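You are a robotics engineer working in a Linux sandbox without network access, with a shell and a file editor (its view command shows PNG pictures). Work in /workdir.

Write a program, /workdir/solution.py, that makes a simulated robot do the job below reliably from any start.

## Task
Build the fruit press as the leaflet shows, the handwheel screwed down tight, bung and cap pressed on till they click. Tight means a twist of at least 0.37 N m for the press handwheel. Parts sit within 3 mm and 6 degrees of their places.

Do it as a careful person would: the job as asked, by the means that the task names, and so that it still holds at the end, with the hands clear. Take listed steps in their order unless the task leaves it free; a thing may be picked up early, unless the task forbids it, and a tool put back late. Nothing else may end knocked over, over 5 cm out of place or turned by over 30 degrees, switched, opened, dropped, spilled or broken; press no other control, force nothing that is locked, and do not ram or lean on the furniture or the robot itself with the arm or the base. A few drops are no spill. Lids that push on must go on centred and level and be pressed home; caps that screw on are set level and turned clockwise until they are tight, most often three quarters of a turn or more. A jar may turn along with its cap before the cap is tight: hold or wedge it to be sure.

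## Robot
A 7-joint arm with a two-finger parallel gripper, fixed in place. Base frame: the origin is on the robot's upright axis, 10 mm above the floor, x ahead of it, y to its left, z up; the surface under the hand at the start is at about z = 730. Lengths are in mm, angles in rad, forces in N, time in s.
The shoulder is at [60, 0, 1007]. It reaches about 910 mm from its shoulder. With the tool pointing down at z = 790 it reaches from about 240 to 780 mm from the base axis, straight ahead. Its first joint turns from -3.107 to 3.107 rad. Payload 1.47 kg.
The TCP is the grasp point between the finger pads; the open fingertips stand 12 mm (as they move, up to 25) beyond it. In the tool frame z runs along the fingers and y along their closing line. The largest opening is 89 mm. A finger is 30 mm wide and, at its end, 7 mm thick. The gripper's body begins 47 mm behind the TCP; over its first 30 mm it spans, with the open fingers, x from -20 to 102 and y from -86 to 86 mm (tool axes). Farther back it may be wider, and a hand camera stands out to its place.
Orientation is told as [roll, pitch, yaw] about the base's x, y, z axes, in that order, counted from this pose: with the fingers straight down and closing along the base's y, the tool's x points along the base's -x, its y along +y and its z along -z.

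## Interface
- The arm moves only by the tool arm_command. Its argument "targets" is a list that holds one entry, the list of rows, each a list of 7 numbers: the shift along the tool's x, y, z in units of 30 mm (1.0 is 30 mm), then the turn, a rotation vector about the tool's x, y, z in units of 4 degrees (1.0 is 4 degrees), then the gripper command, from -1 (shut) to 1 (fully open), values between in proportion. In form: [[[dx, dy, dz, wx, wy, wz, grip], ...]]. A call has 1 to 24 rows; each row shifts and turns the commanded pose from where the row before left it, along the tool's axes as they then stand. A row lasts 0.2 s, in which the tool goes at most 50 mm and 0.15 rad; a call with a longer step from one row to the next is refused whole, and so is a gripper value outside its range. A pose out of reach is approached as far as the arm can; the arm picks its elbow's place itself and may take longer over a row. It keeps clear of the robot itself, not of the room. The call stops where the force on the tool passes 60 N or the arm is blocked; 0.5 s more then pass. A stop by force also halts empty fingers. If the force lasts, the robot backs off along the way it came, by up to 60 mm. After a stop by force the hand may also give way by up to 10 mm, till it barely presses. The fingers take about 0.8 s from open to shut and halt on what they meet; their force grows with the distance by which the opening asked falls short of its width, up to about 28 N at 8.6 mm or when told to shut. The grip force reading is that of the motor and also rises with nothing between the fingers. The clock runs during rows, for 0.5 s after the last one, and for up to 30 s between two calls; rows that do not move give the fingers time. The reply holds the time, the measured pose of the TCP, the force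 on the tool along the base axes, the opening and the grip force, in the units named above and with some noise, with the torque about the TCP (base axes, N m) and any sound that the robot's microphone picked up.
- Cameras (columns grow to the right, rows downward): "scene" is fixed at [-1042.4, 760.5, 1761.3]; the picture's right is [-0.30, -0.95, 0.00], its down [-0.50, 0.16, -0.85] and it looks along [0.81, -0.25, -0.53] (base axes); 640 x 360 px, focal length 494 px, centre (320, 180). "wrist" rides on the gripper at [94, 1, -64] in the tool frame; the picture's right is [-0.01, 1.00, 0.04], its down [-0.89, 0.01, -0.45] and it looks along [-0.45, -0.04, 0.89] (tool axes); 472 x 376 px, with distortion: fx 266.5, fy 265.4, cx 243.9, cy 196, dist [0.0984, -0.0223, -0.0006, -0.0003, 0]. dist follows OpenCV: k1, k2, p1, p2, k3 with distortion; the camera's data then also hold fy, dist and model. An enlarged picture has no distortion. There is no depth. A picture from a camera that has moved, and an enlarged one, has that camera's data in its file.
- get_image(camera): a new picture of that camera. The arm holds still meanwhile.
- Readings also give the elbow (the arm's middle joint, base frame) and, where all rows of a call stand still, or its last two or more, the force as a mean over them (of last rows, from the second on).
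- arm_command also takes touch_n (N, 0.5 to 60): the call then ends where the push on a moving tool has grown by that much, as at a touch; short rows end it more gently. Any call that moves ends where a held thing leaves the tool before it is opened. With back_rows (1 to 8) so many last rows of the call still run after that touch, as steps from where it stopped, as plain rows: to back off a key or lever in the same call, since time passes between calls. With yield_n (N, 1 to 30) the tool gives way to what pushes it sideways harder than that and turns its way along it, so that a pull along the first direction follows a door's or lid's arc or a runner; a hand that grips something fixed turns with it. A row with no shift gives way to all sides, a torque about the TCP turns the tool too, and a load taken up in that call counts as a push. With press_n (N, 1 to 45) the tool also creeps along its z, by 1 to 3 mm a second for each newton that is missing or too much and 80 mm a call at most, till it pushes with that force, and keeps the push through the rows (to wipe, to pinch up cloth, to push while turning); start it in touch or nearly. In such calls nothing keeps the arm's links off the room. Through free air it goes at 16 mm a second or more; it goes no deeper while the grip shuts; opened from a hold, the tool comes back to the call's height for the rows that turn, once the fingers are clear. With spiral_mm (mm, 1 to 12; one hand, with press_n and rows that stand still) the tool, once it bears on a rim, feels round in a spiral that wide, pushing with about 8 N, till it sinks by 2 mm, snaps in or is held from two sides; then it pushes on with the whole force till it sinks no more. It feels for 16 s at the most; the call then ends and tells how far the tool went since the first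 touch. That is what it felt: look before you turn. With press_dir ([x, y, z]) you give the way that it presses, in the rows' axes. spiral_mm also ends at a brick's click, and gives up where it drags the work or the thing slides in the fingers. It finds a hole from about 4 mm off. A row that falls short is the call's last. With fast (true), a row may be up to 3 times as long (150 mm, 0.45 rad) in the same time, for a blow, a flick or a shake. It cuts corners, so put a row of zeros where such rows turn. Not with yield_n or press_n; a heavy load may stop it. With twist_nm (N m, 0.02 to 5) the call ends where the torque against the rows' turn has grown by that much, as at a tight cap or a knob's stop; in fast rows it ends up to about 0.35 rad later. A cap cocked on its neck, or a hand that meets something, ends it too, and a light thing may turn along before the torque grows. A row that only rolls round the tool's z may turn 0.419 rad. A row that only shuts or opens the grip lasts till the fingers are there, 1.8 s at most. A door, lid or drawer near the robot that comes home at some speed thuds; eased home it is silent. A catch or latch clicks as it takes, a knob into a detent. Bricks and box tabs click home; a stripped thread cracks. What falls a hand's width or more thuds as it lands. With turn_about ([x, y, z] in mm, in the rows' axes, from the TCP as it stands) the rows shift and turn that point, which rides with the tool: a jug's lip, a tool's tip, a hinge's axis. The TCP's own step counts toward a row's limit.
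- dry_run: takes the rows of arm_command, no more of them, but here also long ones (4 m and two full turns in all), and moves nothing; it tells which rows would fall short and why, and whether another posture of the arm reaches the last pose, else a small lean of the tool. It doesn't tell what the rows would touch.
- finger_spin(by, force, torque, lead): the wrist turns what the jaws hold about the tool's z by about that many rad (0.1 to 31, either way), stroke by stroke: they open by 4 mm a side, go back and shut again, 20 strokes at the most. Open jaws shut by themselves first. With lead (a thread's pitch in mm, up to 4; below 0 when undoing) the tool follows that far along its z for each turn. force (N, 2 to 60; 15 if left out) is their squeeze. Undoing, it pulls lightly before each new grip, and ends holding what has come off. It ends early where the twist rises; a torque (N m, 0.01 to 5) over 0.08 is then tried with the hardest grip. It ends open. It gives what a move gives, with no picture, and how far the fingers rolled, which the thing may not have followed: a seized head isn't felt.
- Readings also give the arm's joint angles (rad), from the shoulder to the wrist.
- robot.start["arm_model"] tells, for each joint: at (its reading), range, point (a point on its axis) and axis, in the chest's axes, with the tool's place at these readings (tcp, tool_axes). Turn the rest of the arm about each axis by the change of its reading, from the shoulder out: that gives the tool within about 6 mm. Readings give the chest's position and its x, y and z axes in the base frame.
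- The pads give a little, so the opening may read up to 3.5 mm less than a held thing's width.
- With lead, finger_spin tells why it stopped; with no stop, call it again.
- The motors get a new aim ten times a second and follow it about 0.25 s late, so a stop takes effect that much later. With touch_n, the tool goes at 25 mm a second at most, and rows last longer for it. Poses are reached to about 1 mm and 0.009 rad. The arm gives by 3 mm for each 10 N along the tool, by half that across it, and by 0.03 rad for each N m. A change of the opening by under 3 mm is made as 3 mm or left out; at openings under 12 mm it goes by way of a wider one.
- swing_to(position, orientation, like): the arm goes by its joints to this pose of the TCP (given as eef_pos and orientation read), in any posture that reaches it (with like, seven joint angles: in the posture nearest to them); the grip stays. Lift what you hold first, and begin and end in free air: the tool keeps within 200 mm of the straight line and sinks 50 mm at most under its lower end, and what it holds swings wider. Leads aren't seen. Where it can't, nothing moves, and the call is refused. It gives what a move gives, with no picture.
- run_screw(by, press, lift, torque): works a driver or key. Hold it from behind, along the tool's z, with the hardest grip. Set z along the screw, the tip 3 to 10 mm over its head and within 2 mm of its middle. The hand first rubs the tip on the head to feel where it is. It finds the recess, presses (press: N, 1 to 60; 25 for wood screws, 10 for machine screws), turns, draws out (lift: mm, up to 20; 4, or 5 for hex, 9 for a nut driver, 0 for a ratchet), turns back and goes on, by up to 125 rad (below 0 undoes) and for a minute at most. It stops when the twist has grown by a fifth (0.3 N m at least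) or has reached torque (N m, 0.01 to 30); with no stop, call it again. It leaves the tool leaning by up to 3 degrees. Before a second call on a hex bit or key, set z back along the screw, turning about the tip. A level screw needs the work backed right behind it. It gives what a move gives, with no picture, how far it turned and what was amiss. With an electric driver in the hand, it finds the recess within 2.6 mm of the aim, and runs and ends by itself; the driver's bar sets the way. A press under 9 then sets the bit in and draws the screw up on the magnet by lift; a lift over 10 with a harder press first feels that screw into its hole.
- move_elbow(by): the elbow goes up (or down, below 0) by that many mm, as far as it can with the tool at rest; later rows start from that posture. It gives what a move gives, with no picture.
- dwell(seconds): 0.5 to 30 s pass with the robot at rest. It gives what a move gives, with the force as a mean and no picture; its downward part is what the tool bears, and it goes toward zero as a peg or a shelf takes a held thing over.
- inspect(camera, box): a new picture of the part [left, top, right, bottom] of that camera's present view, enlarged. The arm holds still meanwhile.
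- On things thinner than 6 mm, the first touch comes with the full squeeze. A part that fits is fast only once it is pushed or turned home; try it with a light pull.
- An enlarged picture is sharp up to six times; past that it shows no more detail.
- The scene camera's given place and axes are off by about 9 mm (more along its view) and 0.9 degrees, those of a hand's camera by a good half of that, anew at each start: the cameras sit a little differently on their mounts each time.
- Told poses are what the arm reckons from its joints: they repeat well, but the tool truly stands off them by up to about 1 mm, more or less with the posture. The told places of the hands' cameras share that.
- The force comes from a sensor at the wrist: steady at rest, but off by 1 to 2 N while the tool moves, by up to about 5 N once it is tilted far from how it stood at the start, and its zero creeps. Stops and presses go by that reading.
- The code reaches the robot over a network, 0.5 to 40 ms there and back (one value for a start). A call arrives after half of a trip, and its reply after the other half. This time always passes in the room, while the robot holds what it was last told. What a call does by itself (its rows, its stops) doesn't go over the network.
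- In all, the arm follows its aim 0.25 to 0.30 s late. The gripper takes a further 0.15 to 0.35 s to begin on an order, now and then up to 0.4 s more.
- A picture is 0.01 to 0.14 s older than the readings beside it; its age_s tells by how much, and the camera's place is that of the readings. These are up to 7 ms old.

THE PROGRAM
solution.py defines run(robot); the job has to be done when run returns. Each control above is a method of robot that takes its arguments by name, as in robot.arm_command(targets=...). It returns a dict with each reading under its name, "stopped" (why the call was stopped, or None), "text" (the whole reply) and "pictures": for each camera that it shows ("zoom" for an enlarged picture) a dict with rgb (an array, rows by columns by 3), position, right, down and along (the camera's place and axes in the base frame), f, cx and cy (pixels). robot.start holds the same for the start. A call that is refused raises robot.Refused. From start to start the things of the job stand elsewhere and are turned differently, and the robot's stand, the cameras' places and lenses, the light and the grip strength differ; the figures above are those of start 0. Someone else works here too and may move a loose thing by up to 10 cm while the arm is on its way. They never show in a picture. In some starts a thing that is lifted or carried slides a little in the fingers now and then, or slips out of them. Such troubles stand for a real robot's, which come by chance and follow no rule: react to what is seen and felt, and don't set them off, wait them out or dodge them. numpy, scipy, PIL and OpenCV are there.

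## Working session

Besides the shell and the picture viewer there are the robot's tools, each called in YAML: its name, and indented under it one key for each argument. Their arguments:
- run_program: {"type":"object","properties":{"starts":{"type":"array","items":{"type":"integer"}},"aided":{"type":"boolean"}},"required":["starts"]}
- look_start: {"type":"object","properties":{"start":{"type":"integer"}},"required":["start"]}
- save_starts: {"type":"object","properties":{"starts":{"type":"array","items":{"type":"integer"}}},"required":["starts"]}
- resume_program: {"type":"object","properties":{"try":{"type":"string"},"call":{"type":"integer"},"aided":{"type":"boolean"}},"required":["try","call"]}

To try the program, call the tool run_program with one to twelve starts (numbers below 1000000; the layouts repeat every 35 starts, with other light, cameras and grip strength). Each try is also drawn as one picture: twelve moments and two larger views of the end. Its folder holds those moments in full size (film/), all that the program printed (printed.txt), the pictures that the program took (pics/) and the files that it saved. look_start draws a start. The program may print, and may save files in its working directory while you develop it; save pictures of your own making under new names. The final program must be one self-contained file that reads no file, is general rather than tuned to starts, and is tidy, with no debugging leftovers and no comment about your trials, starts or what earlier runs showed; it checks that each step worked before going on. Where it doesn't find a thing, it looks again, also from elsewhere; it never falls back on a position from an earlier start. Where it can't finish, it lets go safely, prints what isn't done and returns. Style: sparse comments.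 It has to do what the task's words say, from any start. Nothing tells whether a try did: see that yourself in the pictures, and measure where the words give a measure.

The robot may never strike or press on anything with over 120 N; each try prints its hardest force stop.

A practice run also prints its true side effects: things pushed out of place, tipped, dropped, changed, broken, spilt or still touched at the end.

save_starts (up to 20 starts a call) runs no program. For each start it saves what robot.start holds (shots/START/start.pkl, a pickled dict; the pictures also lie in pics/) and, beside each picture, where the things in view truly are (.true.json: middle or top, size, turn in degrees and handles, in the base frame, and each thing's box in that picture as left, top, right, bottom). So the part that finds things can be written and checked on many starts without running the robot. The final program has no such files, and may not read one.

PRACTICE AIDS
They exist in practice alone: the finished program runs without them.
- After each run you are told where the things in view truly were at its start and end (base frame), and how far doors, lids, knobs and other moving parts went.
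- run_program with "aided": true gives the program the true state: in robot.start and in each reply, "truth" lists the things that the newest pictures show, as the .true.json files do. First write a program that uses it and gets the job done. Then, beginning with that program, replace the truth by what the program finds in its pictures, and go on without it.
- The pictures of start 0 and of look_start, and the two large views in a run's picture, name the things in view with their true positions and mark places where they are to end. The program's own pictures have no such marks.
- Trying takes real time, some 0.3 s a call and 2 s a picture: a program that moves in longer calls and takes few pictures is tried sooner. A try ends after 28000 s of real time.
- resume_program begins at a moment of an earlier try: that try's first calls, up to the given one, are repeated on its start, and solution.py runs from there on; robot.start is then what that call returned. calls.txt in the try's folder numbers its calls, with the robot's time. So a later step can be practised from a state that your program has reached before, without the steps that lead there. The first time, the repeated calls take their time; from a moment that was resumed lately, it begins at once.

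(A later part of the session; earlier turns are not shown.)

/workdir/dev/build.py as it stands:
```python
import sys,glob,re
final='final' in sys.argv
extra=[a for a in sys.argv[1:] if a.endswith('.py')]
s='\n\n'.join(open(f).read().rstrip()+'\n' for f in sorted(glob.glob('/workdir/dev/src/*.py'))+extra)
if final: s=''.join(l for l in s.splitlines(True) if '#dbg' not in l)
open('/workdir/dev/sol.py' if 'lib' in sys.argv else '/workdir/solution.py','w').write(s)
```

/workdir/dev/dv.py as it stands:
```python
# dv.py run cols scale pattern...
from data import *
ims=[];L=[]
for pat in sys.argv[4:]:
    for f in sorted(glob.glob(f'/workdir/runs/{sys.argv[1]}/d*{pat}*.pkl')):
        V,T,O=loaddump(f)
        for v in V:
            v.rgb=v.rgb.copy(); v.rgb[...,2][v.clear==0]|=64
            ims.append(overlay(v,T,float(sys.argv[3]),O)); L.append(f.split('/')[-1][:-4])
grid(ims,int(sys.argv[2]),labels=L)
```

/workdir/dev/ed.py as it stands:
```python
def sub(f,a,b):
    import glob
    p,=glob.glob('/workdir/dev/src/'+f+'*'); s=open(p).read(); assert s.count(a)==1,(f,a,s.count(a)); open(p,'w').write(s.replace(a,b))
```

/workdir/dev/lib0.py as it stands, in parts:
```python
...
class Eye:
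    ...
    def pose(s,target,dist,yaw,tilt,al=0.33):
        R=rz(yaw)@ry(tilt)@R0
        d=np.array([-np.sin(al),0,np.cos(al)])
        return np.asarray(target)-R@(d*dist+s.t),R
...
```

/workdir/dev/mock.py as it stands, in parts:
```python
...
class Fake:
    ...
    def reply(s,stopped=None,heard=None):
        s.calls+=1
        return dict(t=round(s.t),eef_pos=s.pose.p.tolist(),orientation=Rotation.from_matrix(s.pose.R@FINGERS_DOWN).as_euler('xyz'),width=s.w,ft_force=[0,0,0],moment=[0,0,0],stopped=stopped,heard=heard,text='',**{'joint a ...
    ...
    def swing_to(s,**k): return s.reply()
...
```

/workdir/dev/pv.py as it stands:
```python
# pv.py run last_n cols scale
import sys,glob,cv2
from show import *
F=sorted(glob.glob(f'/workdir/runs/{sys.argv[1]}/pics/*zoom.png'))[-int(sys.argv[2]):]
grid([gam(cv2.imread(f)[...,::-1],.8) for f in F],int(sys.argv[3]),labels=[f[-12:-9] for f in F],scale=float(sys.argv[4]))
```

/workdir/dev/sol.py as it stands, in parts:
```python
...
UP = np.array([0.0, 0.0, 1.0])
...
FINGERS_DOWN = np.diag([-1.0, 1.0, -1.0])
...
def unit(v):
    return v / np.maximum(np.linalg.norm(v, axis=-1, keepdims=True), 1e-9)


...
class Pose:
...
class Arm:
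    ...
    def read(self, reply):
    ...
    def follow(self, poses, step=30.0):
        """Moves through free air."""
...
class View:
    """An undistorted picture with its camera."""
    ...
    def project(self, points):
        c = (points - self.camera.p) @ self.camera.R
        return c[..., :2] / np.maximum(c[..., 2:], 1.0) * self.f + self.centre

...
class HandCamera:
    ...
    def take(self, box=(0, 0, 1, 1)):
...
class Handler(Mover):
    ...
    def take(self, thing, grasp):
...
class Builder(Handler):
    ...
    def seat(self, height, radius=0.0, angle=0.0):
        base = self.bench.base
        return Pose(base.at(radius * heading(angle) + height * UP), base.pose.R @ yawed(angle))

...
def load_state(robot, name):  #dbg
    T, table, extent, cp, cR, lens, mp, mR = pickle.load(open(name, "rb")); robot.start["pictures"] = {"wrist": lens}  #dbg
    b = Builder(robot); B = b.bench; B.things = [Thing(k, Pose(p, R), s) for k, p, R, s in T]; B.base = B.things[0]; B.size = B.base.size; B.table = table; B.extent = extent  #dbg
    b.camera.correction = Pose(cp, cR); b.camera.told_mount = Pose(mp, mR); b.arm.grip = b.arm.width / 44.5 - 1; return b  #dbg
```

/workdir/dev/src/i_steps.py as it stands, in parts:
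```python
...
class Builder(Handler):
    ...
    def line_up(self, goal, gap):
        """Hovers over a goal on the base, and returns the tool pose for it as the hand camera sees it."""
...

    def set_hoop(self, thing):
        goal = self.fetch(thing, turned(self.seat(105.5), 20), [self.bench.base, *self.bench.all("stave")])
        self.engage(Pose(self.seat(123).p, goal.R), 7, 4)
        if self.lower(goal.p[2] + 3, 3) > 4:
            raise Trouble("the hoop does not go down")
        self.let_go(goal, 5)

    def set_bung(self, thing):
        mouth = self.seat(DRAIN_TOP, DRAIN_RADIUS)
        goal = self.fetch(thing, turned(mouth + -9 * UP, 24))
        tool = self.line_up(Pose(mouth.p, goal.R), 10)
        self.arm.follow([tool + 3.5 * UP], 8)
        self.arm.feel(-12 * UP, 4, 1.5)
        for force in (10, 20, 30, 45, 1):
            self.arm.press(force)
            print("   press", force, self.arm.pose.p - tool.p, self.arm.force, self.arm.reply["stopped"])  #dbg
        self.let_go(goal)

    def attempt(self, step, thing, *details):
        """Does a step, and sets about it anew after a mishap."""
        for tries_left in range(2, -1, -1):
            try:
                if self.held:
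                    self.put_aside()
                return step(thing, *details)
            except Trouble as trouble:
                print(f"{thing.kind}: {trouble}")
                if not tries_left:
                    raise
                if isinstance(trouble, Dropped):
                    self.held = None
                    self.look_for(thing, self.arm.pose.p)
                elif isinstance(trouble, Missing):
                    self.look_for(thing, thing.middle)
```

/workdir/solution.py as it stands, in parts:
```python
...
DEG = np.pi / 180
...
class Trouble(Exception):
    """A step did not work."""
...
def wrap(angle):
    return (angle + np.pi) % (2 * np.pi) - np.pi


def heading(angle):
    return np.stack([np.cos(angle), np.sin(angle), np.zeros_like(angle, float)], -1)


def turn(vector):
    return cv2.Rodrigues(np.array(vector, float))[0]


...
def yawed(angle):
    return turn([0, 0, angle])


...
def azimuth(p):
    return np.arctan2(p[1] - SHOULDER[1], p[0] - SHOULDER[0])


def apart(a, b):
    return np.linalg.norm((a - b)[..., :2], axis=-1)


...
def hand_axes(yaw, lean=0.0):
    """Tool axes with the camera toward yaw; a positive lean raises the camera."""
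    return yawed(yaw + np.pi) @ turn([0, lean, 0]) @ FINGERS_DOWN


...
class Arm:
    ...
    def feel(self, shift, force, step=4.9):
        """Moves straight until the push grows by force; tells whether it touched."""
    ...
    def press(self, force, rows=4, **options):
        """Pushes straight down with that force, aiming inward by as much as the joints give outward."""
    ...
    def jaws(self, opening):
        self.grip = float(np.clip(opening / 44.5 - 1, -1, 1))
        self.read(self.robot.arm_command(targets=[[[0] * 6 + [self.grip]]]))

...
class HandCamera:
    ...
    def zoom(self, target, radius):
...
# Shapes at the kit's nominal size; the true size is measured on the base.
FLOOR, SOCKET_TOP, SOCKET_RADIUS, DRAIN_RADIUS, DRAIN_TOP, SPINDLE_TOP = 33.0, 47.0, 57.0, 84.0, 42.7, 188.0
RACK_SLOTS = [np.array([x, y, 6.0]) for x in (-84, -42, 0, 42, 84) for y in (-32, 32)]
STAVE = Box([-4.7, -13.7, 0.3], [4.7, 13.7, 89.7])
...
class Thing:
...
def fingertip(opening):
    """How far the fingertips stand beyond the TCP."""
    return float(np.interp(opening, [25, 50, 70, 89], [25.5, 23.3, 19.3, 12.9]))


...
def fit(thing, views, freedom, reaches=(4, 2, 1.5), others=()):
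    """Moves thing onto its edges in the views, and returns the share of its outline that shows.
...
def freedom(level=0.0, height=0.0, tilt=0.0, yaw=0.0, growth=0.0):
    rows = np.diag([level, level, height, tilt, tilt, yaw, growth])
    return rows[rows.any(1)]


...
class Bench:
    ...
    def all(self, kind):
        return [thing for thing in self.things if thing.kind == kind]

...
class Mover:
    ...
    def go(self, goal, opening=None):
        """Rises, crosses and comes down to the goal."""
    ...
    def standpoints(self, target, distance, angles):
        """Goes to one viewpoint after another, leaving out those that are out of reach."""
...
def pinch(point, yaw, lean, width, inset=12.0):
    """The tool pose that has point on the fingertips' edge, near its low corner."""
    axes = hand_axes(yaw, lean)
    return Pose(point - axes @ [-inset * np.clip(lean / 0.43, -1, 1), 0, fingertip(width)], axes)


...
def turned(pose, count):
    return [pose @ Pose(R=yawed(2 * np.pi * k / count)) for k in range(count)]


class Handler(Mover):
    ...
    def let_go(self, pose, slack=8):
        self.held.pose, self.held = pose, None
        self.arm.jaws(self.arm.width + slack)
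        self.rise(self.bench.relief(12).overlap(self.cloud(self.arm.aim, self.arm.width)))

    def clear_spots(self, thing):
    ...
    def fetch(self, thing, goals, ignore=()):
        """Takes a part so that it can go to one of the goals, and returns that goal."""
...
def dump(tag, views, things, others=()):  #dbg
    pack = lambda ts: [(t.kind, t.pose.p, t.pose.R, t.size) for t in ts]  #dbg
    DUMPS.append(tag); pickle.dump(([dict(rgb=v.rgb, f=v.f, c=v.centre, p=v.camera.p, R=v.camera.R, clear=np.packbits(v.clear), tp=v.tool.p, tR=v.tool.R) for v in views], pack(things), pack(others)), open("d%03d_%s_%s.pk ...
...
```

```bash
cd /workdir && python3 dev/dv.py 032_start13 3 1.2 peek && cat runs/032_start13/printed.txt | cut -c1-300 | head -60; cat dev/data.py dev/show.py
```

```text
17.2 [ 0.   0.3 -1.2];15.7 [-0.3  0.8 -1.1];15.1 [-0.6  0.6 -1.4];13.7 [-0.2  0.6 -1.3];12.5 [-0.4  0.7 -1.4];12.0 [-0.5  0.7 -1.5];10.7 [-0.4  0.9 -1.3];9.8 [-0.5  0.5 -1. ];9.4 [ 0.1 -1.2 -0.3];7.5 [-2.9  0.9 -0.8];8.2 [ 1.1 -0.5  0.8];7.0 [-2.   0.2  1.9];7.5 [ 1.6 -0.7  3.7];5.6 [-3.1 -1.6  7.7]
touch 5.839138029364904
touch 2.339099779380831
touch 2.4391380293648126
touch 2.4391380293648126
hoop 0.3269259495409693 [-2.6  2.7  0.2] 1.0015983909076764
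   untwist [-1.943, -1.119, 2.456, 0.838, 2.868, -1.491, -1.34]
   follow stopped: t: 542.3
eef_pos: [488.0, 296.8, 1019.6]
orientation: [-0.004, 0.897, 2.19]
ft_force: [0.3, -0.7, -0.3]
moment: [0.06, 0.02, -0.02]
width: 88.9
grasp_force: 0.0
joint angles: [-1.991, -1.131, 2.227, 0.586, 3.044, -1.656, -1.562]
elbow: [212.1, 236.9, 1103.3]
out of reach, approached as far as the arm can: row 6 (row 6: joint 5, 6 at its end (1 is at the shoulder); short by 17.0 mm and 0.0 rad)
joi
Traceback (most recent call last):
  File "solution.py", line 1344, in run
    b.go(p+d*10+20*UP,0); a.feel(-20*UP,3); print(a.feel(-10*d,8,1.5),a.force,a.width); a.follow([a.aim+5*d],3)
    ~~~~^^^^^^^^^^^^^^^^
  File "solution.py", line 902, in go
    self.untwist()
    ~~~~~~~~~~~~^^
  File "solution.py", line 895, in untwist
    self.rise(50 + max(bench.relief(18, [self.held]).overlap(points), bench.table + 200 - points[:, 2].min()))
    ~~~~~~~~~^^^^^^^^^^^^^^^^^^^^^^^^^^^^^^^^^^^^^^^^^^^^^^^^^^^^^^^^^^^^^^^^^^^^^^^^^^^^^^^^^^^^^^^^^^^^^^^^^
  File "solution.py", line 885, in rise
    arm.follow([within_reach(to_arm_coordinates(arm.aim + UP * height * k / 3)) for k in (1, 2, 3)], 18)
    ~~~~~~~~~~^^^^^^^^^^^^^^^^^^^^^^^^^^^^^^^^^^^^^^^^^^^^^^^^^^^^^^^^^^^^^^^^^^^^^^^^^^^^^^^^^^^^^^^^^^
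  File "solution.py", line 224, in follow
    raise (Trouble if "force" in why or "blocked" in why else OutOfReach)(why)
<run_path>.OutOfReach: out of reach
import sys,json,glob,pickle,time,os
sys.path.insert(0,'/workdir/dev')
os.system('python3 /workdir/dev/build.py lib')
from sol import *
from show import grid,gam
def loadpic(f):
    p=json.load(open(f[:-4]+'.json')); p['rgb']=cv2.imread(f)[...,::-1].copy(); return p
def truth(i):
    T={}
    for c in ('scene','wrist'):
        for t in json.load(open(f'/workdir/shots/{i%35}/pics/000_{c}.true.json'))['things']: T[(t['name'],tuple(t['centre']))]=t
    return list(T.values())
def runviews(run,width=89):
    n=int(run.split('start')[-1]); s=pickle.load(open(f'/workdir/shots/{n}/start.pkl','rb'))
    class R: start=s
    cam=HandCamera(Arm(R)); V=[]
    for f in sorted(glob.glob(run+'/pics/*zoom.png')):
        v=View(loadpic(f),Pose()); v.tool=v.told@cam.told_mount.inv(); v.name=f.split('/')[-1][:3]
        for so in finger_solids(width): v.hide(v.tool@so.corners(7))
        V.append(v)
    return V,s
def survey(n):
    run=sorted(glob.glob(f'/workdir/runs/01[5-9]_start{n}'))[-1]; V,s=runviews(run); V=[v for v in V]
    k=sum(1 for v in V if v.f<1.3*s['pictures']['wrist']['f']); wide,zoom,tiles=V[0:2*k:2],V[1:2*k:2],V[2*k:]
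    c,_=reddest_disc([View(s['pictures']['scene'],Pose())],785)
    if not os.path.exists(run+'/cal.pkl'):
        co,z=calibrate(wide+tiles,c,740.); pickle.dump((co.p,co.R,z),open(run+'/cal.pkl','wb'))
    p,R,z=pickle.load(open(run+'/cal.pkl','rb'))
    for v in V: v.camera=v.told@Pose(p,R)
    return wide,zoom,tiles,c,z
def mosaic(V,lo,hi,pitch,z):
    g=level_grid(lo,hi,pitch,z); o=0;n=1e-9
    for v in V:
        t,u=v.sample(g); w=(u/(50+apart(g,v.camera.p))**4*1e8)[...,None]; o=o+t*w; n=n+w
    return gam(np.clip(np.exp(o/n)-20,0,255),.8)
def overlay(v,things,scale=2,others=(),g=.7,crop=None):
    im=cv2.resize(gam(v.rgb,g),None,fx=scale,fy=scale,interpolation=cv2.INTER_CUBIC)
    for t in things:
        p,a=t.outline(v.camera.p,2.0,[o for o in others if o is not t])
        for u in (v.project(p)+.5)*scale-.5:
            x,y=int(round(u[0])),int(round(u[1]))
            if 0<=x<im.shape[1] and 0<=y<im.shape[0]: im[y,x]=(0,255,255)
    if crop:
        u=(v.project(things[0].middle)*scale).astype(int); im=np.pad(im,((crop,crop),(crop,crop),(0,0)))[max(u[1],0):u[1]+2*crop,max(u[0],0):u[0]+2*crop]
    return im
def getbase(n):
    wide,zoom,tiles,c,z=survey(n)
    c,_=reddest_disc(wide,z+45)
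    em=EdgeMap(zoom,c-140,c+140,z)
    near=apart(em.grid,c)<25
    sc,b=max((em.candidates(Thing('base',Pose(),s),[0],1,near)[0] for s in np.arange(.9,1.09,.01)),key=lambda f:f[0])
    sc2,b=em.candidates(Thing('base',Pose(),b.size),np.arange(0,360,2)*DEG,1,near)[0]
    b.q=fit(b,zoom,freedom(2,.5,0,.03,.01))
    return wide,zoom,tiles,b,z
GOOD=[n for n in range(35) if n not in (6,9,16,24,29,34)]
def loadfound(n): return [Thing(k,Pose(p,R),s) for k,p,R,s in pickle.load(open(f'/tmp/found{n}.pkl','rb'))]
def seeing(V,t): return sorted([v for v in V if v.sample(t.at(t.bounds.corners())[None])[1].all()],key=lambda v:apart(v.camera.p,t.middle))
def crop(v,p,r,size=110):
    u=v.project(p); h=v.f*r/np.linalg.norm(p-v.camera.p); k=size/2/h
    return gam(cv2.warpAffine(v.rgb,np.array([[k,0,size/2-k*u[0]],[0,k,size/2-k*u[1]]]),(size,size),flags=cv2.INTER_CUBIC),.7)
def loadbench(n):
    B=Bench.__new__(Bench); B.things=loadfound(n); B.base=B.things[0]; B.size=B.base.size; B.table=B.things[1].pose.p[2]; return B
def loaddump(f):
    V,T,O=pickle.load(open(f,'rb')); vs=[]
    for d in V:
        v=View(dict(rgb=d['rgb'],f=d['f'],cx=d['c'][0]+.5,cy=d['c'][1]+.5,position=d['p'],right=d['R'][:,0],down=d['R'][:,1],along=d['R'][:,2]),Pose())
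        v.clear=np.unpackbits(d['clear'])[:v.clear.size].reshape(v.clear.shape); v.tool=Pose(d['tp'],d['tR']); vs.append(v)
    un=lambda ts:[Thing(k,Pose(p,R),s) for k,p,R,s in ts]
    return vs,un(T),un(O)
import sys,pickle,numpy as np,cv2
def grid(ims,cols,out='/tmp/z.png',labels=None,scale=1):
    if scale!=1: ims=[cv2.resize(i,None,fx=scale,fy=scale,interpolation=cv2.INTER_AREA if scale<1 else cv2.INTER_CUBIC) for i in ims]
    H=max(i.shape[0] for i in ims);W=max(i.shape[1] for i in ims)
    o=np.zeros((H*((len(ims)+cols-1)//cols),W*cols,3),np.uint8)
    for k,i in enumerate(ims):
        i=np.ascontiguousarray(i if i.ndim==3 else np.dstack([i]*3)).astype(np.uint8)
        if labels: cv2.putText(i,str(labels[k]),(2,12),0,0.45,(0,255,0),1)
        o[H*(k//cols):H*(k//cols)+i.shape[0],W*(k%cols):W*(k%cols)+i.shape[1]]=i
    cv2.imwrite(out,o[...,::-1])
def gam(i,g=0.6): return (255*(i/255.)**g).astype(np.uint8)
if __name__=='__main__':
    P=pickle.load(open(sys.argv[1]+'/pics.pkl','rb'))
    if len(sys.argv)==2: print([(i,p['tag']) for i,p in enumerate(P)])
    else:
        ids=[int(x) for x in sys.argv[3:]]
        grid([gam(P[i]['rgb'],0.75) for i in ids],int(sys.argv[2]),labels=ids)
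```

View /tmp/z.png

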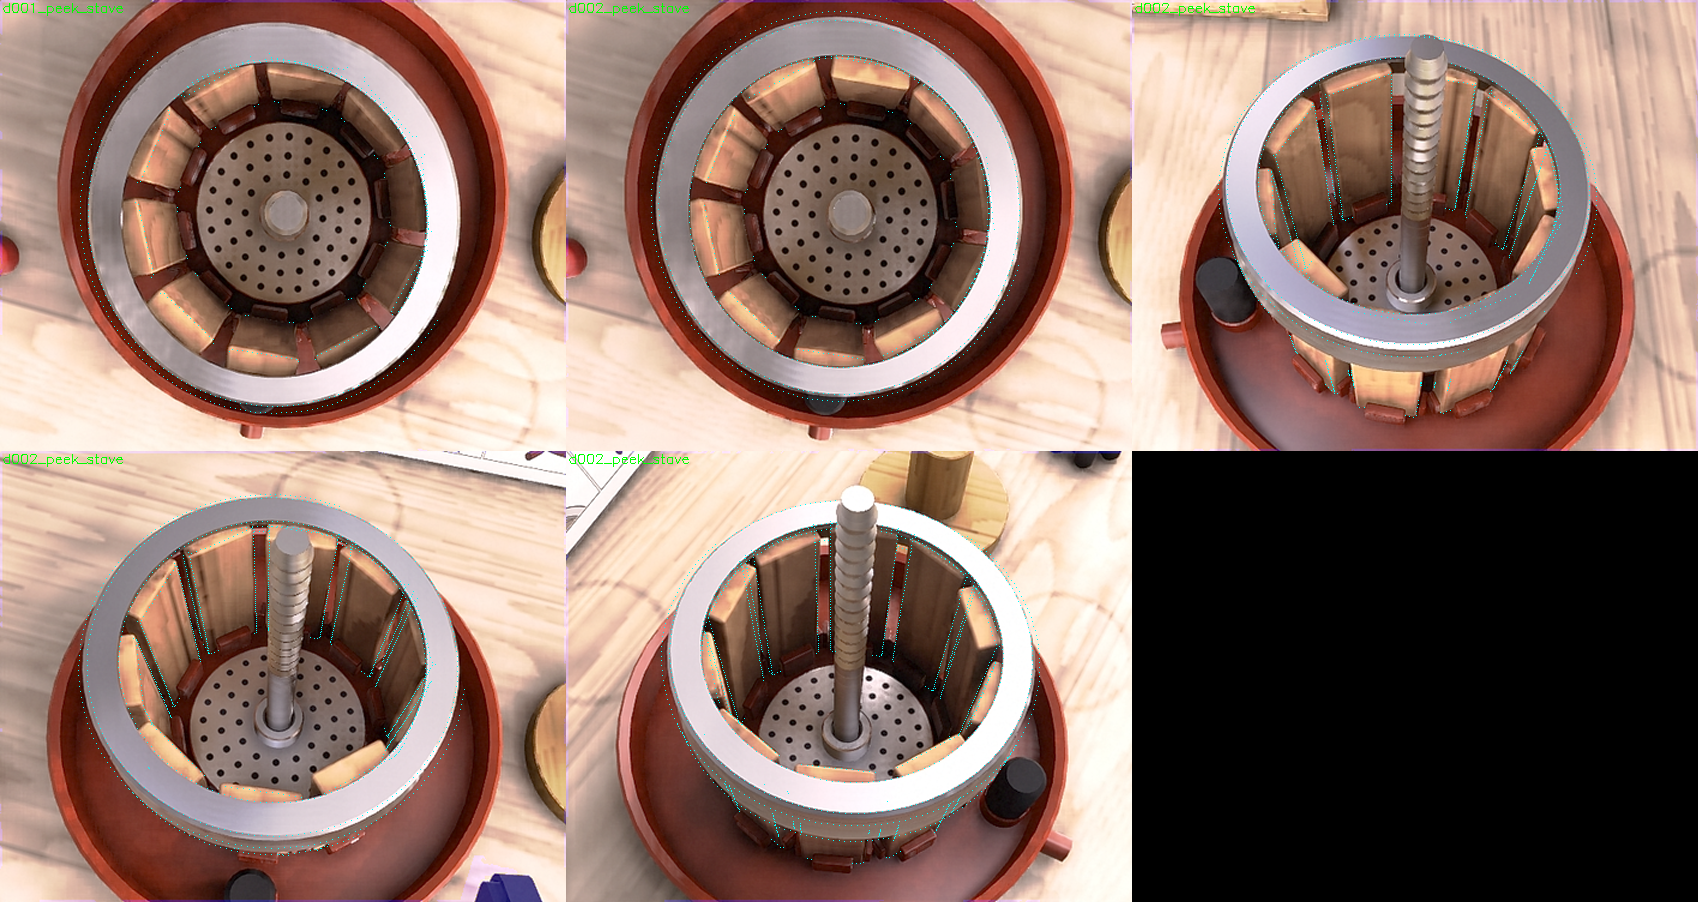

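```bash
cd /workdir && for r in 028 029 030 031; do echo == $r; cut -c1-900 runs/${r}_start13/printed.txt | head -30; ls runs/${r}_start13/pics | wc -l; done; ls runs/029_start13 runs/029_start13/pics | head -60
```

```text
== 028
axis in tool [ -1.4 -57.8  42.9] 0.9385372158581846
16.8 [0. 0. 0.] [ 3.6 -9.3 -0. ]
15.7 [ 0.1  0.1 -0. ] [  4.9 -40.9  -0.3]
15.0 [-0.1  0.2  0.1] [18.7  7.1  0.4]
13.9 [-0.1  0.2  0.1] [15.3 16.6 -9.5]
12.6 [-0.1  0.2  0.2] [ 5.8 12.9  0.2]
12.1 [-0.1  0.2  0.1] [37.4 14.2  0.9]
10.6 [-0.2  0.1  0.1] [9.3 3.6 0.2]
9.9 [-0.5  0.3  0.1] [26.9 42.4 -9.1]
9.4 [-0.5  0.5 -0.7] [99.4 48.5 -7.6]
8.7 [-0.3  1.1 -2.3] [219.8  40.8   4.6]
8.0 [ 0.6  1.4 -2.2] [138.9  -0.7  22.6]
7.3 [ 0.6  1.7 -3.3] [203.2 -29.8  33.6]
5.3 [-0.7 -0.8 -1.8] [204.5  56.5 -55.6]
5.2 [-1.5 -0.2 -3.7] [165.4  73.7 -36.1]
4.8 [-1.7 -0.1 -5.1] [168.1  10.5 -36.7]
4.0 [-2.3 -0.6 -6. ] [238.7  -5.3 -55.5]
3.9 [-2.1 -0.7 -5.7] [232.9 -18.2 -55.8]
3.0 [-2.4 -0.9 -6.7] [238.2 -59.  -76.1]
1.9 [-2.6 -0.4 -6.9] [196.9 -64.  -56.9]
1.7 [-3.  -0.9 -7.8] [223.1 -75.4 -76.5]
1.5 [-1.5 -0.5 -4.5] [142.3  22.1 -37.1]
1.6 [ 0.  -1.7  0.5] [107.5 -55.3 -38.5]
3.4 [ 0.  -0.8  0.5] [ 92.  -71.9 -19. ]
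5.6 [-0.3 -0.4  0.4] [ 60.2  12.3 -28.7]
7.5 [-0.4 -0.7  0.4] [ 29.9 -20.6 -29.6]
10.3 [-0.3 -0.2  0.3] [ 67.1  -6.5 -18.8]
11.8 [-0.6 -0.7  0.7] [116.9 -51.7 -38.3]
13.6 [0.1 0.1 0.5] [  8.4 -50.3  -0.3]
34.1 [-0.3  0.2  0.5] [30.3 32.9  0.9]
14
== 029
-24.0 True 9.8 [ 0.  -0.1]
-22.5 True 21.2 [-0.3  0.1]
-21.0 True 22.1 [0.  0.2]
-19.5 True 21.7 [-0.3  0. ]
-18.0 True 22.5 [ 0.5 -0.1]
-16.5 True 9.4 [ 0.2 -0.3]
-15.0 True 8.6 [ 0.7 -0.2]
-13.5 True 8.6 [ 1.1 -0.2]
-12.0 True 8.8 [ 0.7 -0.2]
-10.5 True 8.2 [0.9 0.1]
-9.0 True 9.2 [ 0.7 -0.5]
-7.5 True 20.4 [ 0.7 -0.2]
-6.0 True 7.5 [ 0.5 -0.2]
-4.5 True 11.3 [ 1.1 -0.1]
-3.0 True 12.3 [ 1.3 -0.1]
-1.5 True 13.6 [0.6 0.4]
0.0 True 13.8 [0.8 0.5]
1.5 True 8.9 [ 1.2 -0.8]
3.0 True 9.2 [ 0.7 -0.3]
4.5 True 8.4 [ 1.6 -0. ]
6.0 True 9.4 [1.2 0.5]
7.5 True 10.8 [1.  0.6]
9.0 True 9.4 [ 1.3 -0.4]
10.5 True 20.4 [0.9 0.2]
12.0 True 22.2 [ 0.4 -0. ]
13.5 True 21.3 [ 0.3 -0.4]
15.0 True 8.8 [ 0.2 -0.3]
16.5 True 9.3 [ 0.1 -0.1]
18.0 True 8.7 [0.9 0.2]
19.5 True 20.8 [0.4 0.2]
0
== 030
False 4.644008332720773 [-3.5 -0.4  5. ]
hoop 0.1983839944579798 [ 1.6  1.8 -3.9]
touch -0.16068347130669736
   10 -0.4 [-0.6  0.9  7.4] [ 0.6  0.  -4.4]
   20 -0.6 [-1.8  0.8 17.2] [ 0.3  0.1 -4.6]
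   1 -0.3 [-0.9  0.9  7.6] [ 0.9 -0.3 -4.3]
touch 0.03940577810578816
   10 0.0 [-0.6  0.7  8. ] [ 0.5  0.3 -4. ]
   20 0.0 [-1.   0.4 17.2] [ 0.3  0.4 -4. ]
   1 0.0 [0.1 0.4 6.9] [ 0.7  0.6 -4. ]
touch 15.439252779049184
   10 8.4 [2.  0.3 4.3] [-2.4  0.7  4.4]
   20 -0.3 [2.  1.2 7.2] [-4.7  0.6 -4.3]
   1 -0.2 [1.5 1.4 5.2] [-4.9  0.4 -4.2]
touch 1.5395970270698172
   10 1.1 [-0.1  1.4  8.4] [-0.1  0.4 -2.9]
   20 1.0 [-0.9  2.  17.2] [ 0.4  1.4 -3. ]
   1 1.3 [-0.3  1.6  6.9] [ 0.6  0.1 -2.7]
touch -0.16086197063509644
   10 -0.4 [-0.4  0.6  8.2] [ 0.  -0.4 -4.4]
   20 -0.4 [-1.   0.5 17.3] [-0.2 -0.3 -4.4]
   1 -0.3 [0.1 0.6 6.7] [ 0.1 -0.2 -4.3]
hoop 0.17466908014633556 [ 0.2 -0.6 -9. ]
4
== 031
False 3.544008332720864 [-2.8 -0.2  4.4]
14.8 [580.7 126.9 883.9] [-2.8, -0.2, 4.4]
20.1 [580.4 127.2 883.7] [-1.3, 1.2, 0.2]
29.3 [580.6 126.9 883.9] [-0.7, 0.4, 0.4]
29.3 [580.7 126.3 891.8] [-0.4, 0.4, 0.1]
29.3 [580.4 127.1 912.1] [-0.5, 0.3, 0.1]
hoop 0.30327942030574134 [-3.4  2.1  6.1]
touch 6.939252779049184
   10 2.0 [-1.2  0.6  6.7] [-1.7  0.  -2. ]
   20 1.9 [-1.4  1.1 19.2] [-2.1  0.5 -2.1]
   1 2.2 [-1.2  0.5  3.3] [-1.8 -0.1 -1.8]
0.0 [539.1 232.9 895.8] [-0.2, 0.5, 0.2]
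touch 2.8391380293649036
   10 2.1 [-0.1 -0.2  9.3] [-0.1 -0.6 -1.9]
   20 1.9 [-0.6 -0.2 19.9] [-0.  -1.1 -2.1]
   1 2.2 [-0.2 -0.   3.4] [ 0.1 -0.3 -1.8]
0.0 [578.8 126.3 895.1] [-0.8, 0.6, 0.2]
touch 2.3391380293649036
   10 2.1 [ 0.8  1.2 10. ] [ 0.3  0.2 -1.9]
   20 2.0 [ 0.4  0.6 19.9] [ 0.3  0.3 -2. ]
   1 2.2 [0.1 1.4 3.2] [ 0.1  0.1 -1.8]
0.0 [613.  199.1 894.4] [-0.5, 0.7, 0.2]
touch 2.239138029364881
   10 1.9 [-0.8  0.3 10.9] [-0.2  0.3 -2.1]
   20 1.6 [-1.7  0.5 19.6] [-0.2  0.1 -2.4]
   1 2.1 [-0.7  0.7  2.9] [ 0.3 -0.1 -1.9]
0.0 [506.4 161.4 895. ] [-0.4, 0.7, 0.3]
touch 2.4391380293648126
   10 2.2 [-0.4  0.7 10.2] [-0.1 -0.  -1.8]
   20 2.1 [ 0.3  1.4 19.1] [-0.4  0.8 -1.9]
26
runs/029_start13:
calls.txt
film
film.png
printed.txt
solution.pyls: cannot access 'runs/029_start13/pics': No such file or directory
ls: cannot access 'runs/029_start13/pics': No such file or directory
```

```bash
cd /workdir && python3 dev/pv.py 028_start13 7 4 0.9; ls runs/028_start13/pics runs/029_start13/film
```

```text
runs/028_start13/pics:
410_scene.json
410_scene.png
411_zoom.json
411_zoom.png
412_zoom.json
412_zoom.png
454_zoom.json
454_zoom.png
455_zoom.json
455_zoom.png
475_zoom.json
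475_zoom.png
476_zoom.json
476_zoom.png

runs/029_start13/film:
00_464s.png
01_491s.png
02_491s.png
03_517s.png
04_517s.png
05_546s.png
06_546s.png
07_575s.png
08_575s.png
09_608s.png
10_608s.png
11_609s.png
```

View /tmp/z.png

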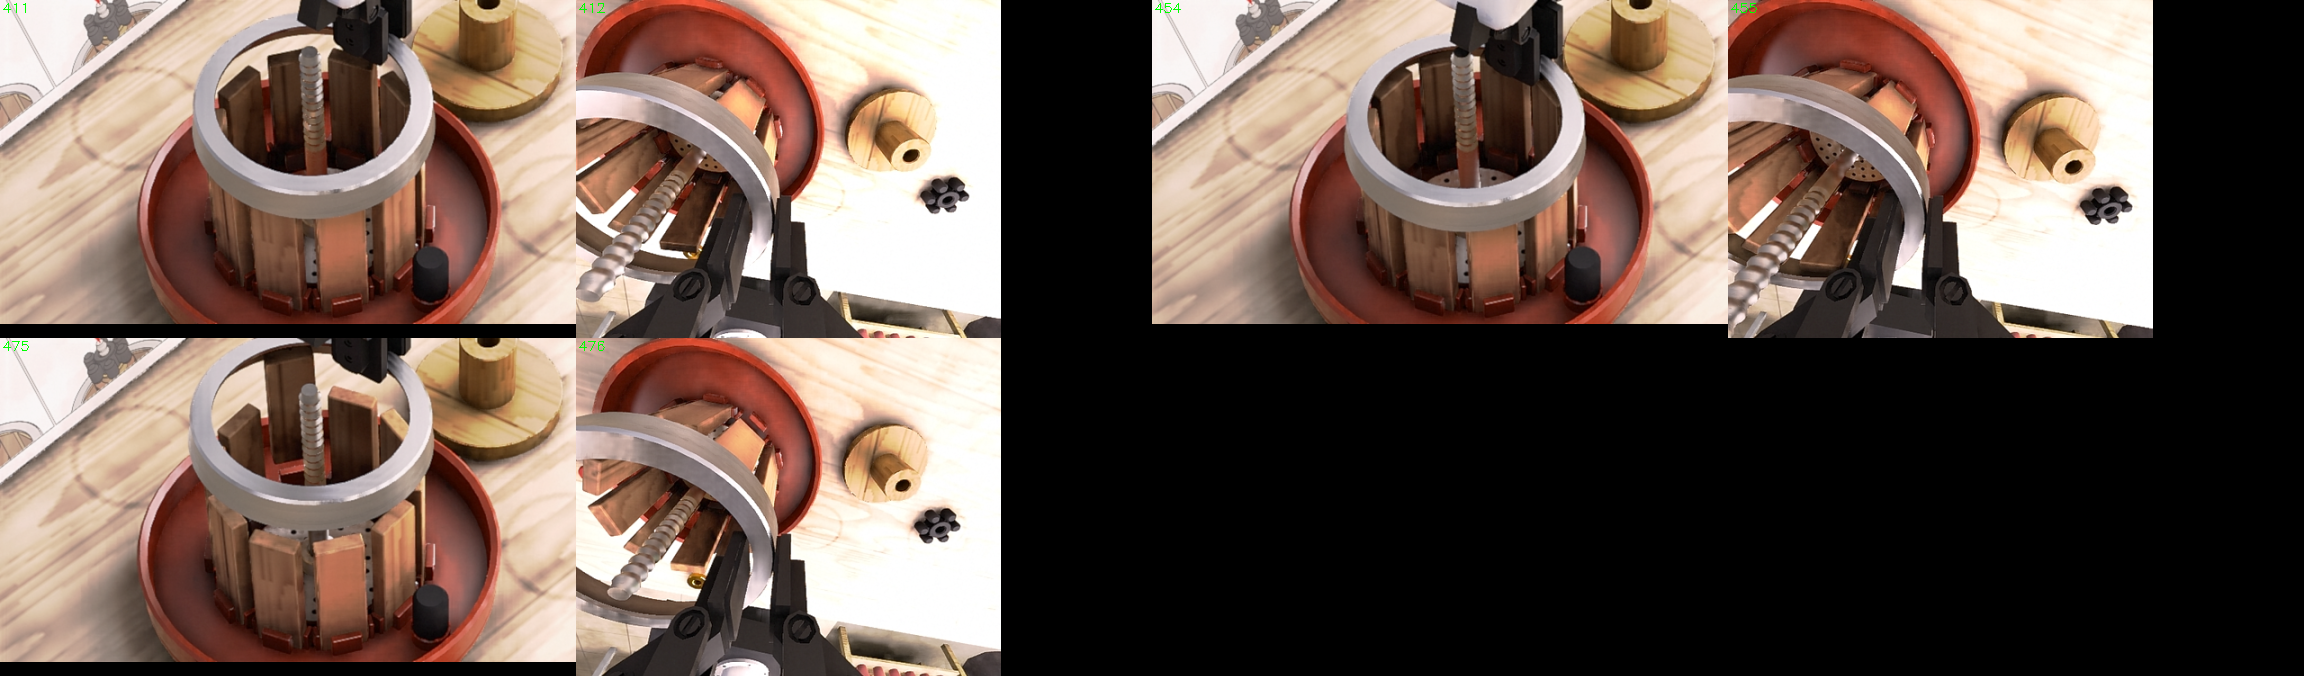

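```bash
cd /workdir && cat > dev/e14.py <<'E'
def run(robot):
    b=load_state(robot,'/workdir/runs/027_start13/hoop.pkl'); a=b.arm; a.grip=-1; B=b.bench
    c=b.seat(123).p
    tip=lambda:(a.pose@[0,0,25.5])[2]-c[2]
    sc=View(robot.get_image(camera='scene')['pictures']['scene'],Pose())
    def scene(p,h=30):
        u=sc.project(p); robot.inspect(camera='scene',box=[int(u[0]-h*16/9),int(u[1]-h),int(u[0]+h*16/9),int(u[1]+h)])
    a.follow([a.aim+-(tip()-5)*UP],1.5); print(tip(),a.force,a.reply['moment'])
    a.follow([a.aim+40*UP],5); scene(c+20*UP); b.camera.take()
    a.follow([a.aim+130*UP],10); scene(c+130*UP); b.camera.take()
    a.follow([a.aim+100*UP],10)
    z=unit(np.array([-.5,.8,0.])); x=UP; R=np.c_[x,np.cross(z,x),z]
    for p in ([200,600,1250],[100,600,1300],[250,500,1250]):
        try:
            a.read(robot.swing_to(position=p,orientation=Rotation.from_matrix(R@FINGERS_DOWN).as_euler('xyz').tolist())); break
        except robot.Refused as e: print(e)
    scene(a.pose@[0,-58,40]); b.camera.take()
E
python3 dev/build.py dev/e14.py && python3 -c "import solution"
```

```text
(no output)
```

resume_program:
  try: "027_start13"
  call: 369

```text
start 13: the program ran to its end; ended at 479 s after 12 calls; force stops 0; side effects: press hoop is still touched; picture: runs/033_start13/film.png
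truly, at the start (base frame, mm): oak stave middle [378.0, 535.0, 787.0], turned -173.0 degrees; oak stave middle [383.0, 496.0, 787.0], turned -173.0 degrees; oak stave middle [387.0, 456.0, 787.0], turned -173.0 degrees; oak stave middle [392.0, 417.0, 787.0], turned -173.0 degrees; oak stave middle [396.0, 378.0, 787.0], turned -173.0 degrees; oak stave middle [438.0, 542.0, 787.0], turned -173.0 degrees; oak stave middle [442.0, 503.0, 787.0], turned -173.0 degrees; oak stave middle [447.0, 463.0, 787.0], turned -173.0 degrees; oak stave middle [451.0, 424.0, 787.0], turned -173.0 degrees; oak stave middle [456.0, 385.0, 787.0], turned -173.0 degrees; basket hoop middle [413.0, -104.0, 749.0], turned -37.0 degrees; drain grid middle [448.0, -242.0, 747.0], turned -27.0 degrees; pressing plate middle [624.0, 16.0, 768.0], turned -157.0 degrees; pressing block middle [547.0, -350.0, 749.0], turned 138.0 degrees; pressing block middle [308.0, 572.0, 749.0], turned -45.0 degrees; thrust ring middle [340.0, 163.0, 743.0], turned 10.0 degrees
truly, at the end (base frame, mm): oak stave middle [82.0, 612.0, 1208.0], turned 32.0 degrees; oak stave middle [564.0, 233.0, 814.0], turned 177.0 degrees; oak stave middle [532.0, 225.0, 814.0], turned -146.0 degrees; basket hoop middle [137.0, 594.0, 1250.0], turned 37.0 degrees; pressing plate middle [624.0, 16.0, 768.0], turned -157.0 degrees; pressing block middle [308.0, 572.0, 749.0], turned -45.0 degrees; thrust ring middle [340.0, 163.0, 743.0], turned 10.0 degrees; press handwheel middle [585.0, -100.0, 748.0], turned -119.0 degrees; spindle cap middle [482.0, 308.0, 748.0], turned 166.0 degrees
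6.843090393919397 [ 0.6 -0.1  1.4] [-0.03, -0.03, -0.03]
<frozen runpy>:88: UserWarning: Gimbal lock detected. Setting third angle to zero since it is not possible to uniquely determine all angles.
```

```bash
cd /workdir && python3 dev/pv.py 033_start13 6 3 1.0
```

```text
(no output)
```

View /tmp/z.png

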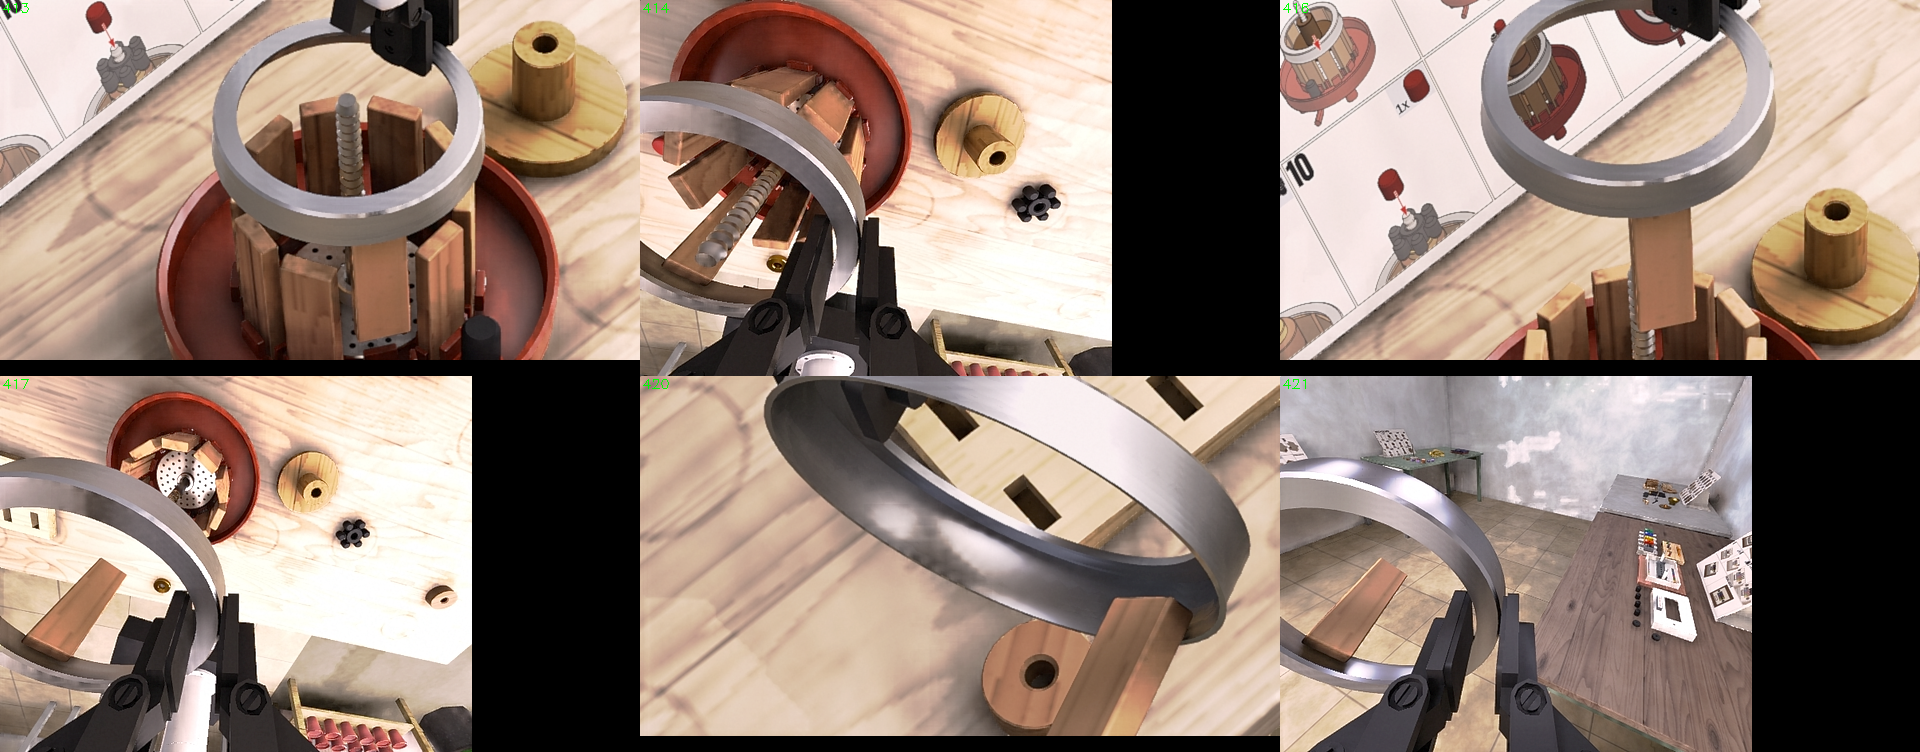

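```bash
cd /workdir
cat > /tmp/p.py <<'E'
import sys; sys.path.insert(0,'/workdir/dev')
from ed import sub
sub('d_','''FLOOR, SOCKET_TOP, SOCKET_RADIUS, DRAIN_RADIUS, DRAIN_TOP, SPINDLE_TOP = 33.0, 47.0, 57.0, 84.0, 42.7, 188.0
''','''FLOOR, SOCKET_TOP, DRAIN_TOP, HOOP_SEAT, STAVE_TOP, SPINDLE_TOP = 33.0, 47.0, 42.7, 105.5, 123.0, 188.0
SOCKET_RADIUS, DRAIN_RADIUS = 57.0, 84.0
''')
s=open('/workdir/dev/src/i_steps.py').read()
old=s[s.index('    def set_hoop'):s.index('    def set_bung')]
sub('i_',old,'''    def set_hoop(self, thing):
        goal = self.fetch(thing, turned(self.seat(HOOP_SEAT), 20), [self.bench.base, *self.bench.all("stave")])
        tool = self.line_up(Pose(self.seat(STAVE_TOP).p, goal.R), 10)
        self.arm.follow([tool + 3.5 * UP], 5)
        self.lower_hoop(goal)

    def lower_hoop(self, goal):
        """The hoop grips the staves, so it is never lifted again."""
        arm = self.arm
        arm.feel(-(self.fingertip_height() - 1.5) * UP, 10, 1.5)
        print("   hoop released at %.1f" % self.fingertip_height(), arm.force)  #dbg
        self.let_go(goal, 14)

    def fingertip_height(self):
        return (self.arm.pose @ [0, 0, fingertip(0)] - self.seat(STAVE_TOP).p)[2]

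    def press_hoop(self, force):
        """Presses on four sides with the shut fingers, and tells whether the hoop is down."""
        arm, heights = self.arm, []
        centre = self.seat(STAVE_TOP).p
        for angle in azimuth(centre) + np.array([0, 2, 1, 3]) * np.pi / 2:
            self.go(pinch(centre + 61 * self.bench.size * heading(angle) + 24 * UP, azimuth(centre), 0, 0), 0)
            arm.feel(-25 * UP, 2, 1.5)
            print("   touch %.1f" % self.fingertip_height(), end="")  #dbg
            arm.press(force)
            arm.press(1)
            heights.append(self.fingertip_height())
            arm.follow([arm.aim + 10 * UP], 4)
        print("   pressed", np.array(heights))  #dbg
        return np.ptp(heights) < 1.5 and np.mean(heights) < 4

    def spread_staves(self):
        """Nudges each stave upright from inside, which also centres the hoop."""
        arm, size = self.arm, self.bench.size
        centre, reach = self.seat(STAVE_TOP).p, np.sqrt((54.7 * size) ** 2 - 15 ** 2) - 0.5
        for side in (-1, 1):
            rolls = wrap(self.bench.base.pose.yaw + np.arange(10) * np.pi / 5 + side * np.pi / 2 - azimuth(centre))
            for k, yaw in enumerate(azimuth(centre) + np.sort(rolls[np.argsort(abs(rolls))[:5]])):
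                out, axes = heading(yaw - side * np.pi / 2), hand_axes(yaw) @ turn([side * 14 * DEG, 0, 0])
                start = Pose(centre + (reach - 10) * out - axes @ [0, side * 7, fingertip(0) - 6], axes)
                if k:
                    arm.follow([start], 8)
                else:
                    self.go(start + 12 * UP, 0)
                    if arm.feel(-12 * UP, 3, 2):
                        raise Trouble("the fingers do not get inside the hoop")
                touched = arm.feel(10 * out, 4, 1.5)
                print("   spread", touched, "%.1f" % ((arm.pose.p - start.p) @ out), arm.force @ yawed(yaw - side * np.pi / 2), arm.width)  #dbg
                arm.follow([start], 4)
            arm.follow([arm.aim + 15 * UP], 6)

    def hoop_offset(self):
        seat, hoop = self.seat(HOOP_SEAT), Thing("hoop", self.seat(HOOP_SEAT), self.bench.size)
        views = [self.camera.zoom(seat.p, 85) for _ in self.standpoints(seat.p, 250, [(0, 0)])]
        support = fit(hoop, views, freedom(level=2, height=0.5, growth=0.01), (6, 3, 1.5))
        print("   hoop %.2f" % support, hoop.pose.p - seat.p)  #dbg
        dump("peek", views, self.bench.all("stave") + [hoop], self.bench.things)  #dbg
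        return apart(hoop.pose.p, seat.p)

''')
sub('h_','''        self.arm.jaws(self.arm.width + slack)
''','''        self.arm.jaws(self.arm.width + slack)
        self.arm.follow([self.arm.aim + 12 * UP], 4)
''')
E
python3 /tmp/p.py; cat > dev/e13.py <<'E'
def run(robot):
    b=load_state(robot,'/workdir/runs/027_start13/hoop.pkl'); a=b.arm; a.grip=-1; B=b.bench
    b.held=B.all('hoop')[0]
    b.lower_hoop(b.seat(HOOP_SEAT)); b.hoop_offset()
    print(b.press_hoop(15)); b.hoop_offset()
    for k in range(2):
        b.spread_staves(); b.hoop_offset()
    print(b.seat(0).p,B.size,a.reply['joint angles'])
E
python3 dev/build.py dev/e13.py && python3 -c "
from solution import *
for side in (-1,1):
    ax=hand_axes(0.)@turn([side*14*DEG,0,0]); print(heading(-side*np.pi/2), ax@[0,side,0], -ax[:,2])"
```

```text
[0. 1. 0.] [ 0.   1.  -0.2] [0.  0.2 1. ]
[ 0. -1.  0.] [-0.  -1.  -0.2] [-0.  -0.2  1. ]
```

resume_program:
  try: "027_start13"
  call: 369

```text
start 13: the program ran to its end; ended at 658 s after 122 calls; force stops 0; side effects: none; picture: runs/034_start13/film.png
truly, at the start (base frame, mm): oak stave middle [378.0, 535.0, 787.0], turned -173.0 degrees; oak stave middle [383.0, 496.0, 787.0], turned -173.0 degrees; oak stave middle [387.0, 456.0, 787.0], turned -173.0 degrees; oak stave middle [392.0, 417.0, 787.0], turned -173.0 degrees; oak stave middle [396.0, 378.0, 787.0], turned -173.0 degrees; oak stave middle [438.0, 542.0, 787.0], turned -173.0 degrees; oak stave middle [442.0, 503.0, 787.0], turned -173.0 degrees; oak stave middle [447.0, 463.0, 787.0], turned -173.0 degrees; oak stave middle [451.0, 424.0, 787.0], turned -173.0 degrees; oak stave middle [456.0, 385.0, 787.0], turned -173.0 degrees; basket hoop middle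 [413.0, -104.0, 749.0], turned -37.0 degrees; drain grid middle [448.0, -242.0, 747.0], turned -27.0 degrees; pressing plate middle [624.0, 16.0, 768.0], turned -157.0 degrees; pressing block middle [547.0, -350.0, 749.0], turned 138.0 degrees; pressing block middle [308.0, 572.0, 749.0], turned -45.0 degrees; thrust ring middle [340.0, 163.0, 743.0], turned 10.0 degrees
truly, at the end (base frame, mm): oak stave middle [511.0, 200.0, 814.0], turned -111.0 degrees; oak stave middle [564.0, 234.0, 814.0], turned 176.0 degrees; oak stave middle [612.0, 194.0, 814.0], turned -76.0 degrees; oak stave middle [588.0, 138.0, 814.0], turned -147.0 degrees; oak stave middle [528.0, 141.0, 814.0], turned 141.0 degrees; oak stave middle [530.0, 227.0, 814.0], turned -147.0 degrees; oak stave middle [594.0, 222.0, 814.0], turned 141.0 degrees; oak stave middle [609.0, 162.0, 814.0], turned -111.0 degrees; oak stave middle [558.0, 130.0, 814.0], turned 177.0 degrees; oak stave middle [510.0, 167.0, 814.0], turned -75.0 degrees; basket hoop middle [560.0, 187.0, 849.0], turned 15.0 degrees; drain grid middle [560.0, 180.0, 779.0], turned 20.0 degrees; pressing plate middle [624.0, 16.0, 768.0], turned -157.0 degrees; pressing block middle [308.0, 572.0, 749.0], turned -45.0 degrees; thrust ring middle [340.0, 163.0, 743.0], turned 10.0 degrees; press handwheel middle [585.0, -100.0, 748.0], turned -119.0 degrees
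   hoop released at 4.6 [-3.5 -0.4  5. ]
   hoop 0.31 [-4.4  2.8  0.2]
   touch 10.7   touch 2.5   touch 2.2   touch 2.7   pressed [2.4 2.1 2.1 2.5]
True
   hoop 0.45 [-1.9  4.   0.2]
   spread False 9.3 [-1.   0.1  2.4] 0.0
   spread False 10.2 [ 0.2 -0.2  0.4] 0.0
   spread False 9.9 [-1.1  0.3  0.5] 0.0
   spread False 9.1 [-1.3  0.3  1.8] 0.0
   spread False 9.0 [-1.  -0.2  2.4] 0.0
   spread False 9.1 [-1.3 -1.7  1.2] 0.0
   spread False 8.5 [-3.4 -1.   2.9] 0.0
   spread False 10.0 [-2.7 -0.2  1.1] 0.0
   spread False 9.6 [-3.3  1.3  0.9] 0.0
   spread False 9.8 [-2.3  1.3  3.1] 0.0
   hoop 0.44 [-0.7  2.8  0.2]
   spread False 9.4 [-1.2  0.8  0.4] 0.0
   spread False 9.4 [-0.3 -0.1  0.7] 0.0
   spread False 9.7 [-1.2  0.   0.2] 0.0
   spread False 8.7 [-1.7 -0.3  2.4] 0.0
   spread True 6.0 [-0.8 -0.2  0.3] 0.0
   untwist [-1.086, 0.592, 1.536, 2.244, -0.918, 0.82, -0.829]
   spread False 7.9 [-1.8 -2.1  2. ] 0.0
   spread True 8.0 [-0.7 -1.2  0.4] 0.0
   spread False 9.3 [-1.9 -0.3 -0.3] 0.0
   spread False 10.2 [-1.7  0.4  0. ] 0.0
   spread False 9.7 [-1.1  1.3  0.3] 0.0
   hoop 0.41 [0.2 6.8 0.2]
[560.  180.1 739.4] 0.9385372158581846 [0.112, -0.253, 0.243, 2.276, 0.08, 0.812, -0.035]
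```

```bash
cd /workdir && python3 dev/pv.py 034_start13 4 4 1.3
```

```text
(no output)
```

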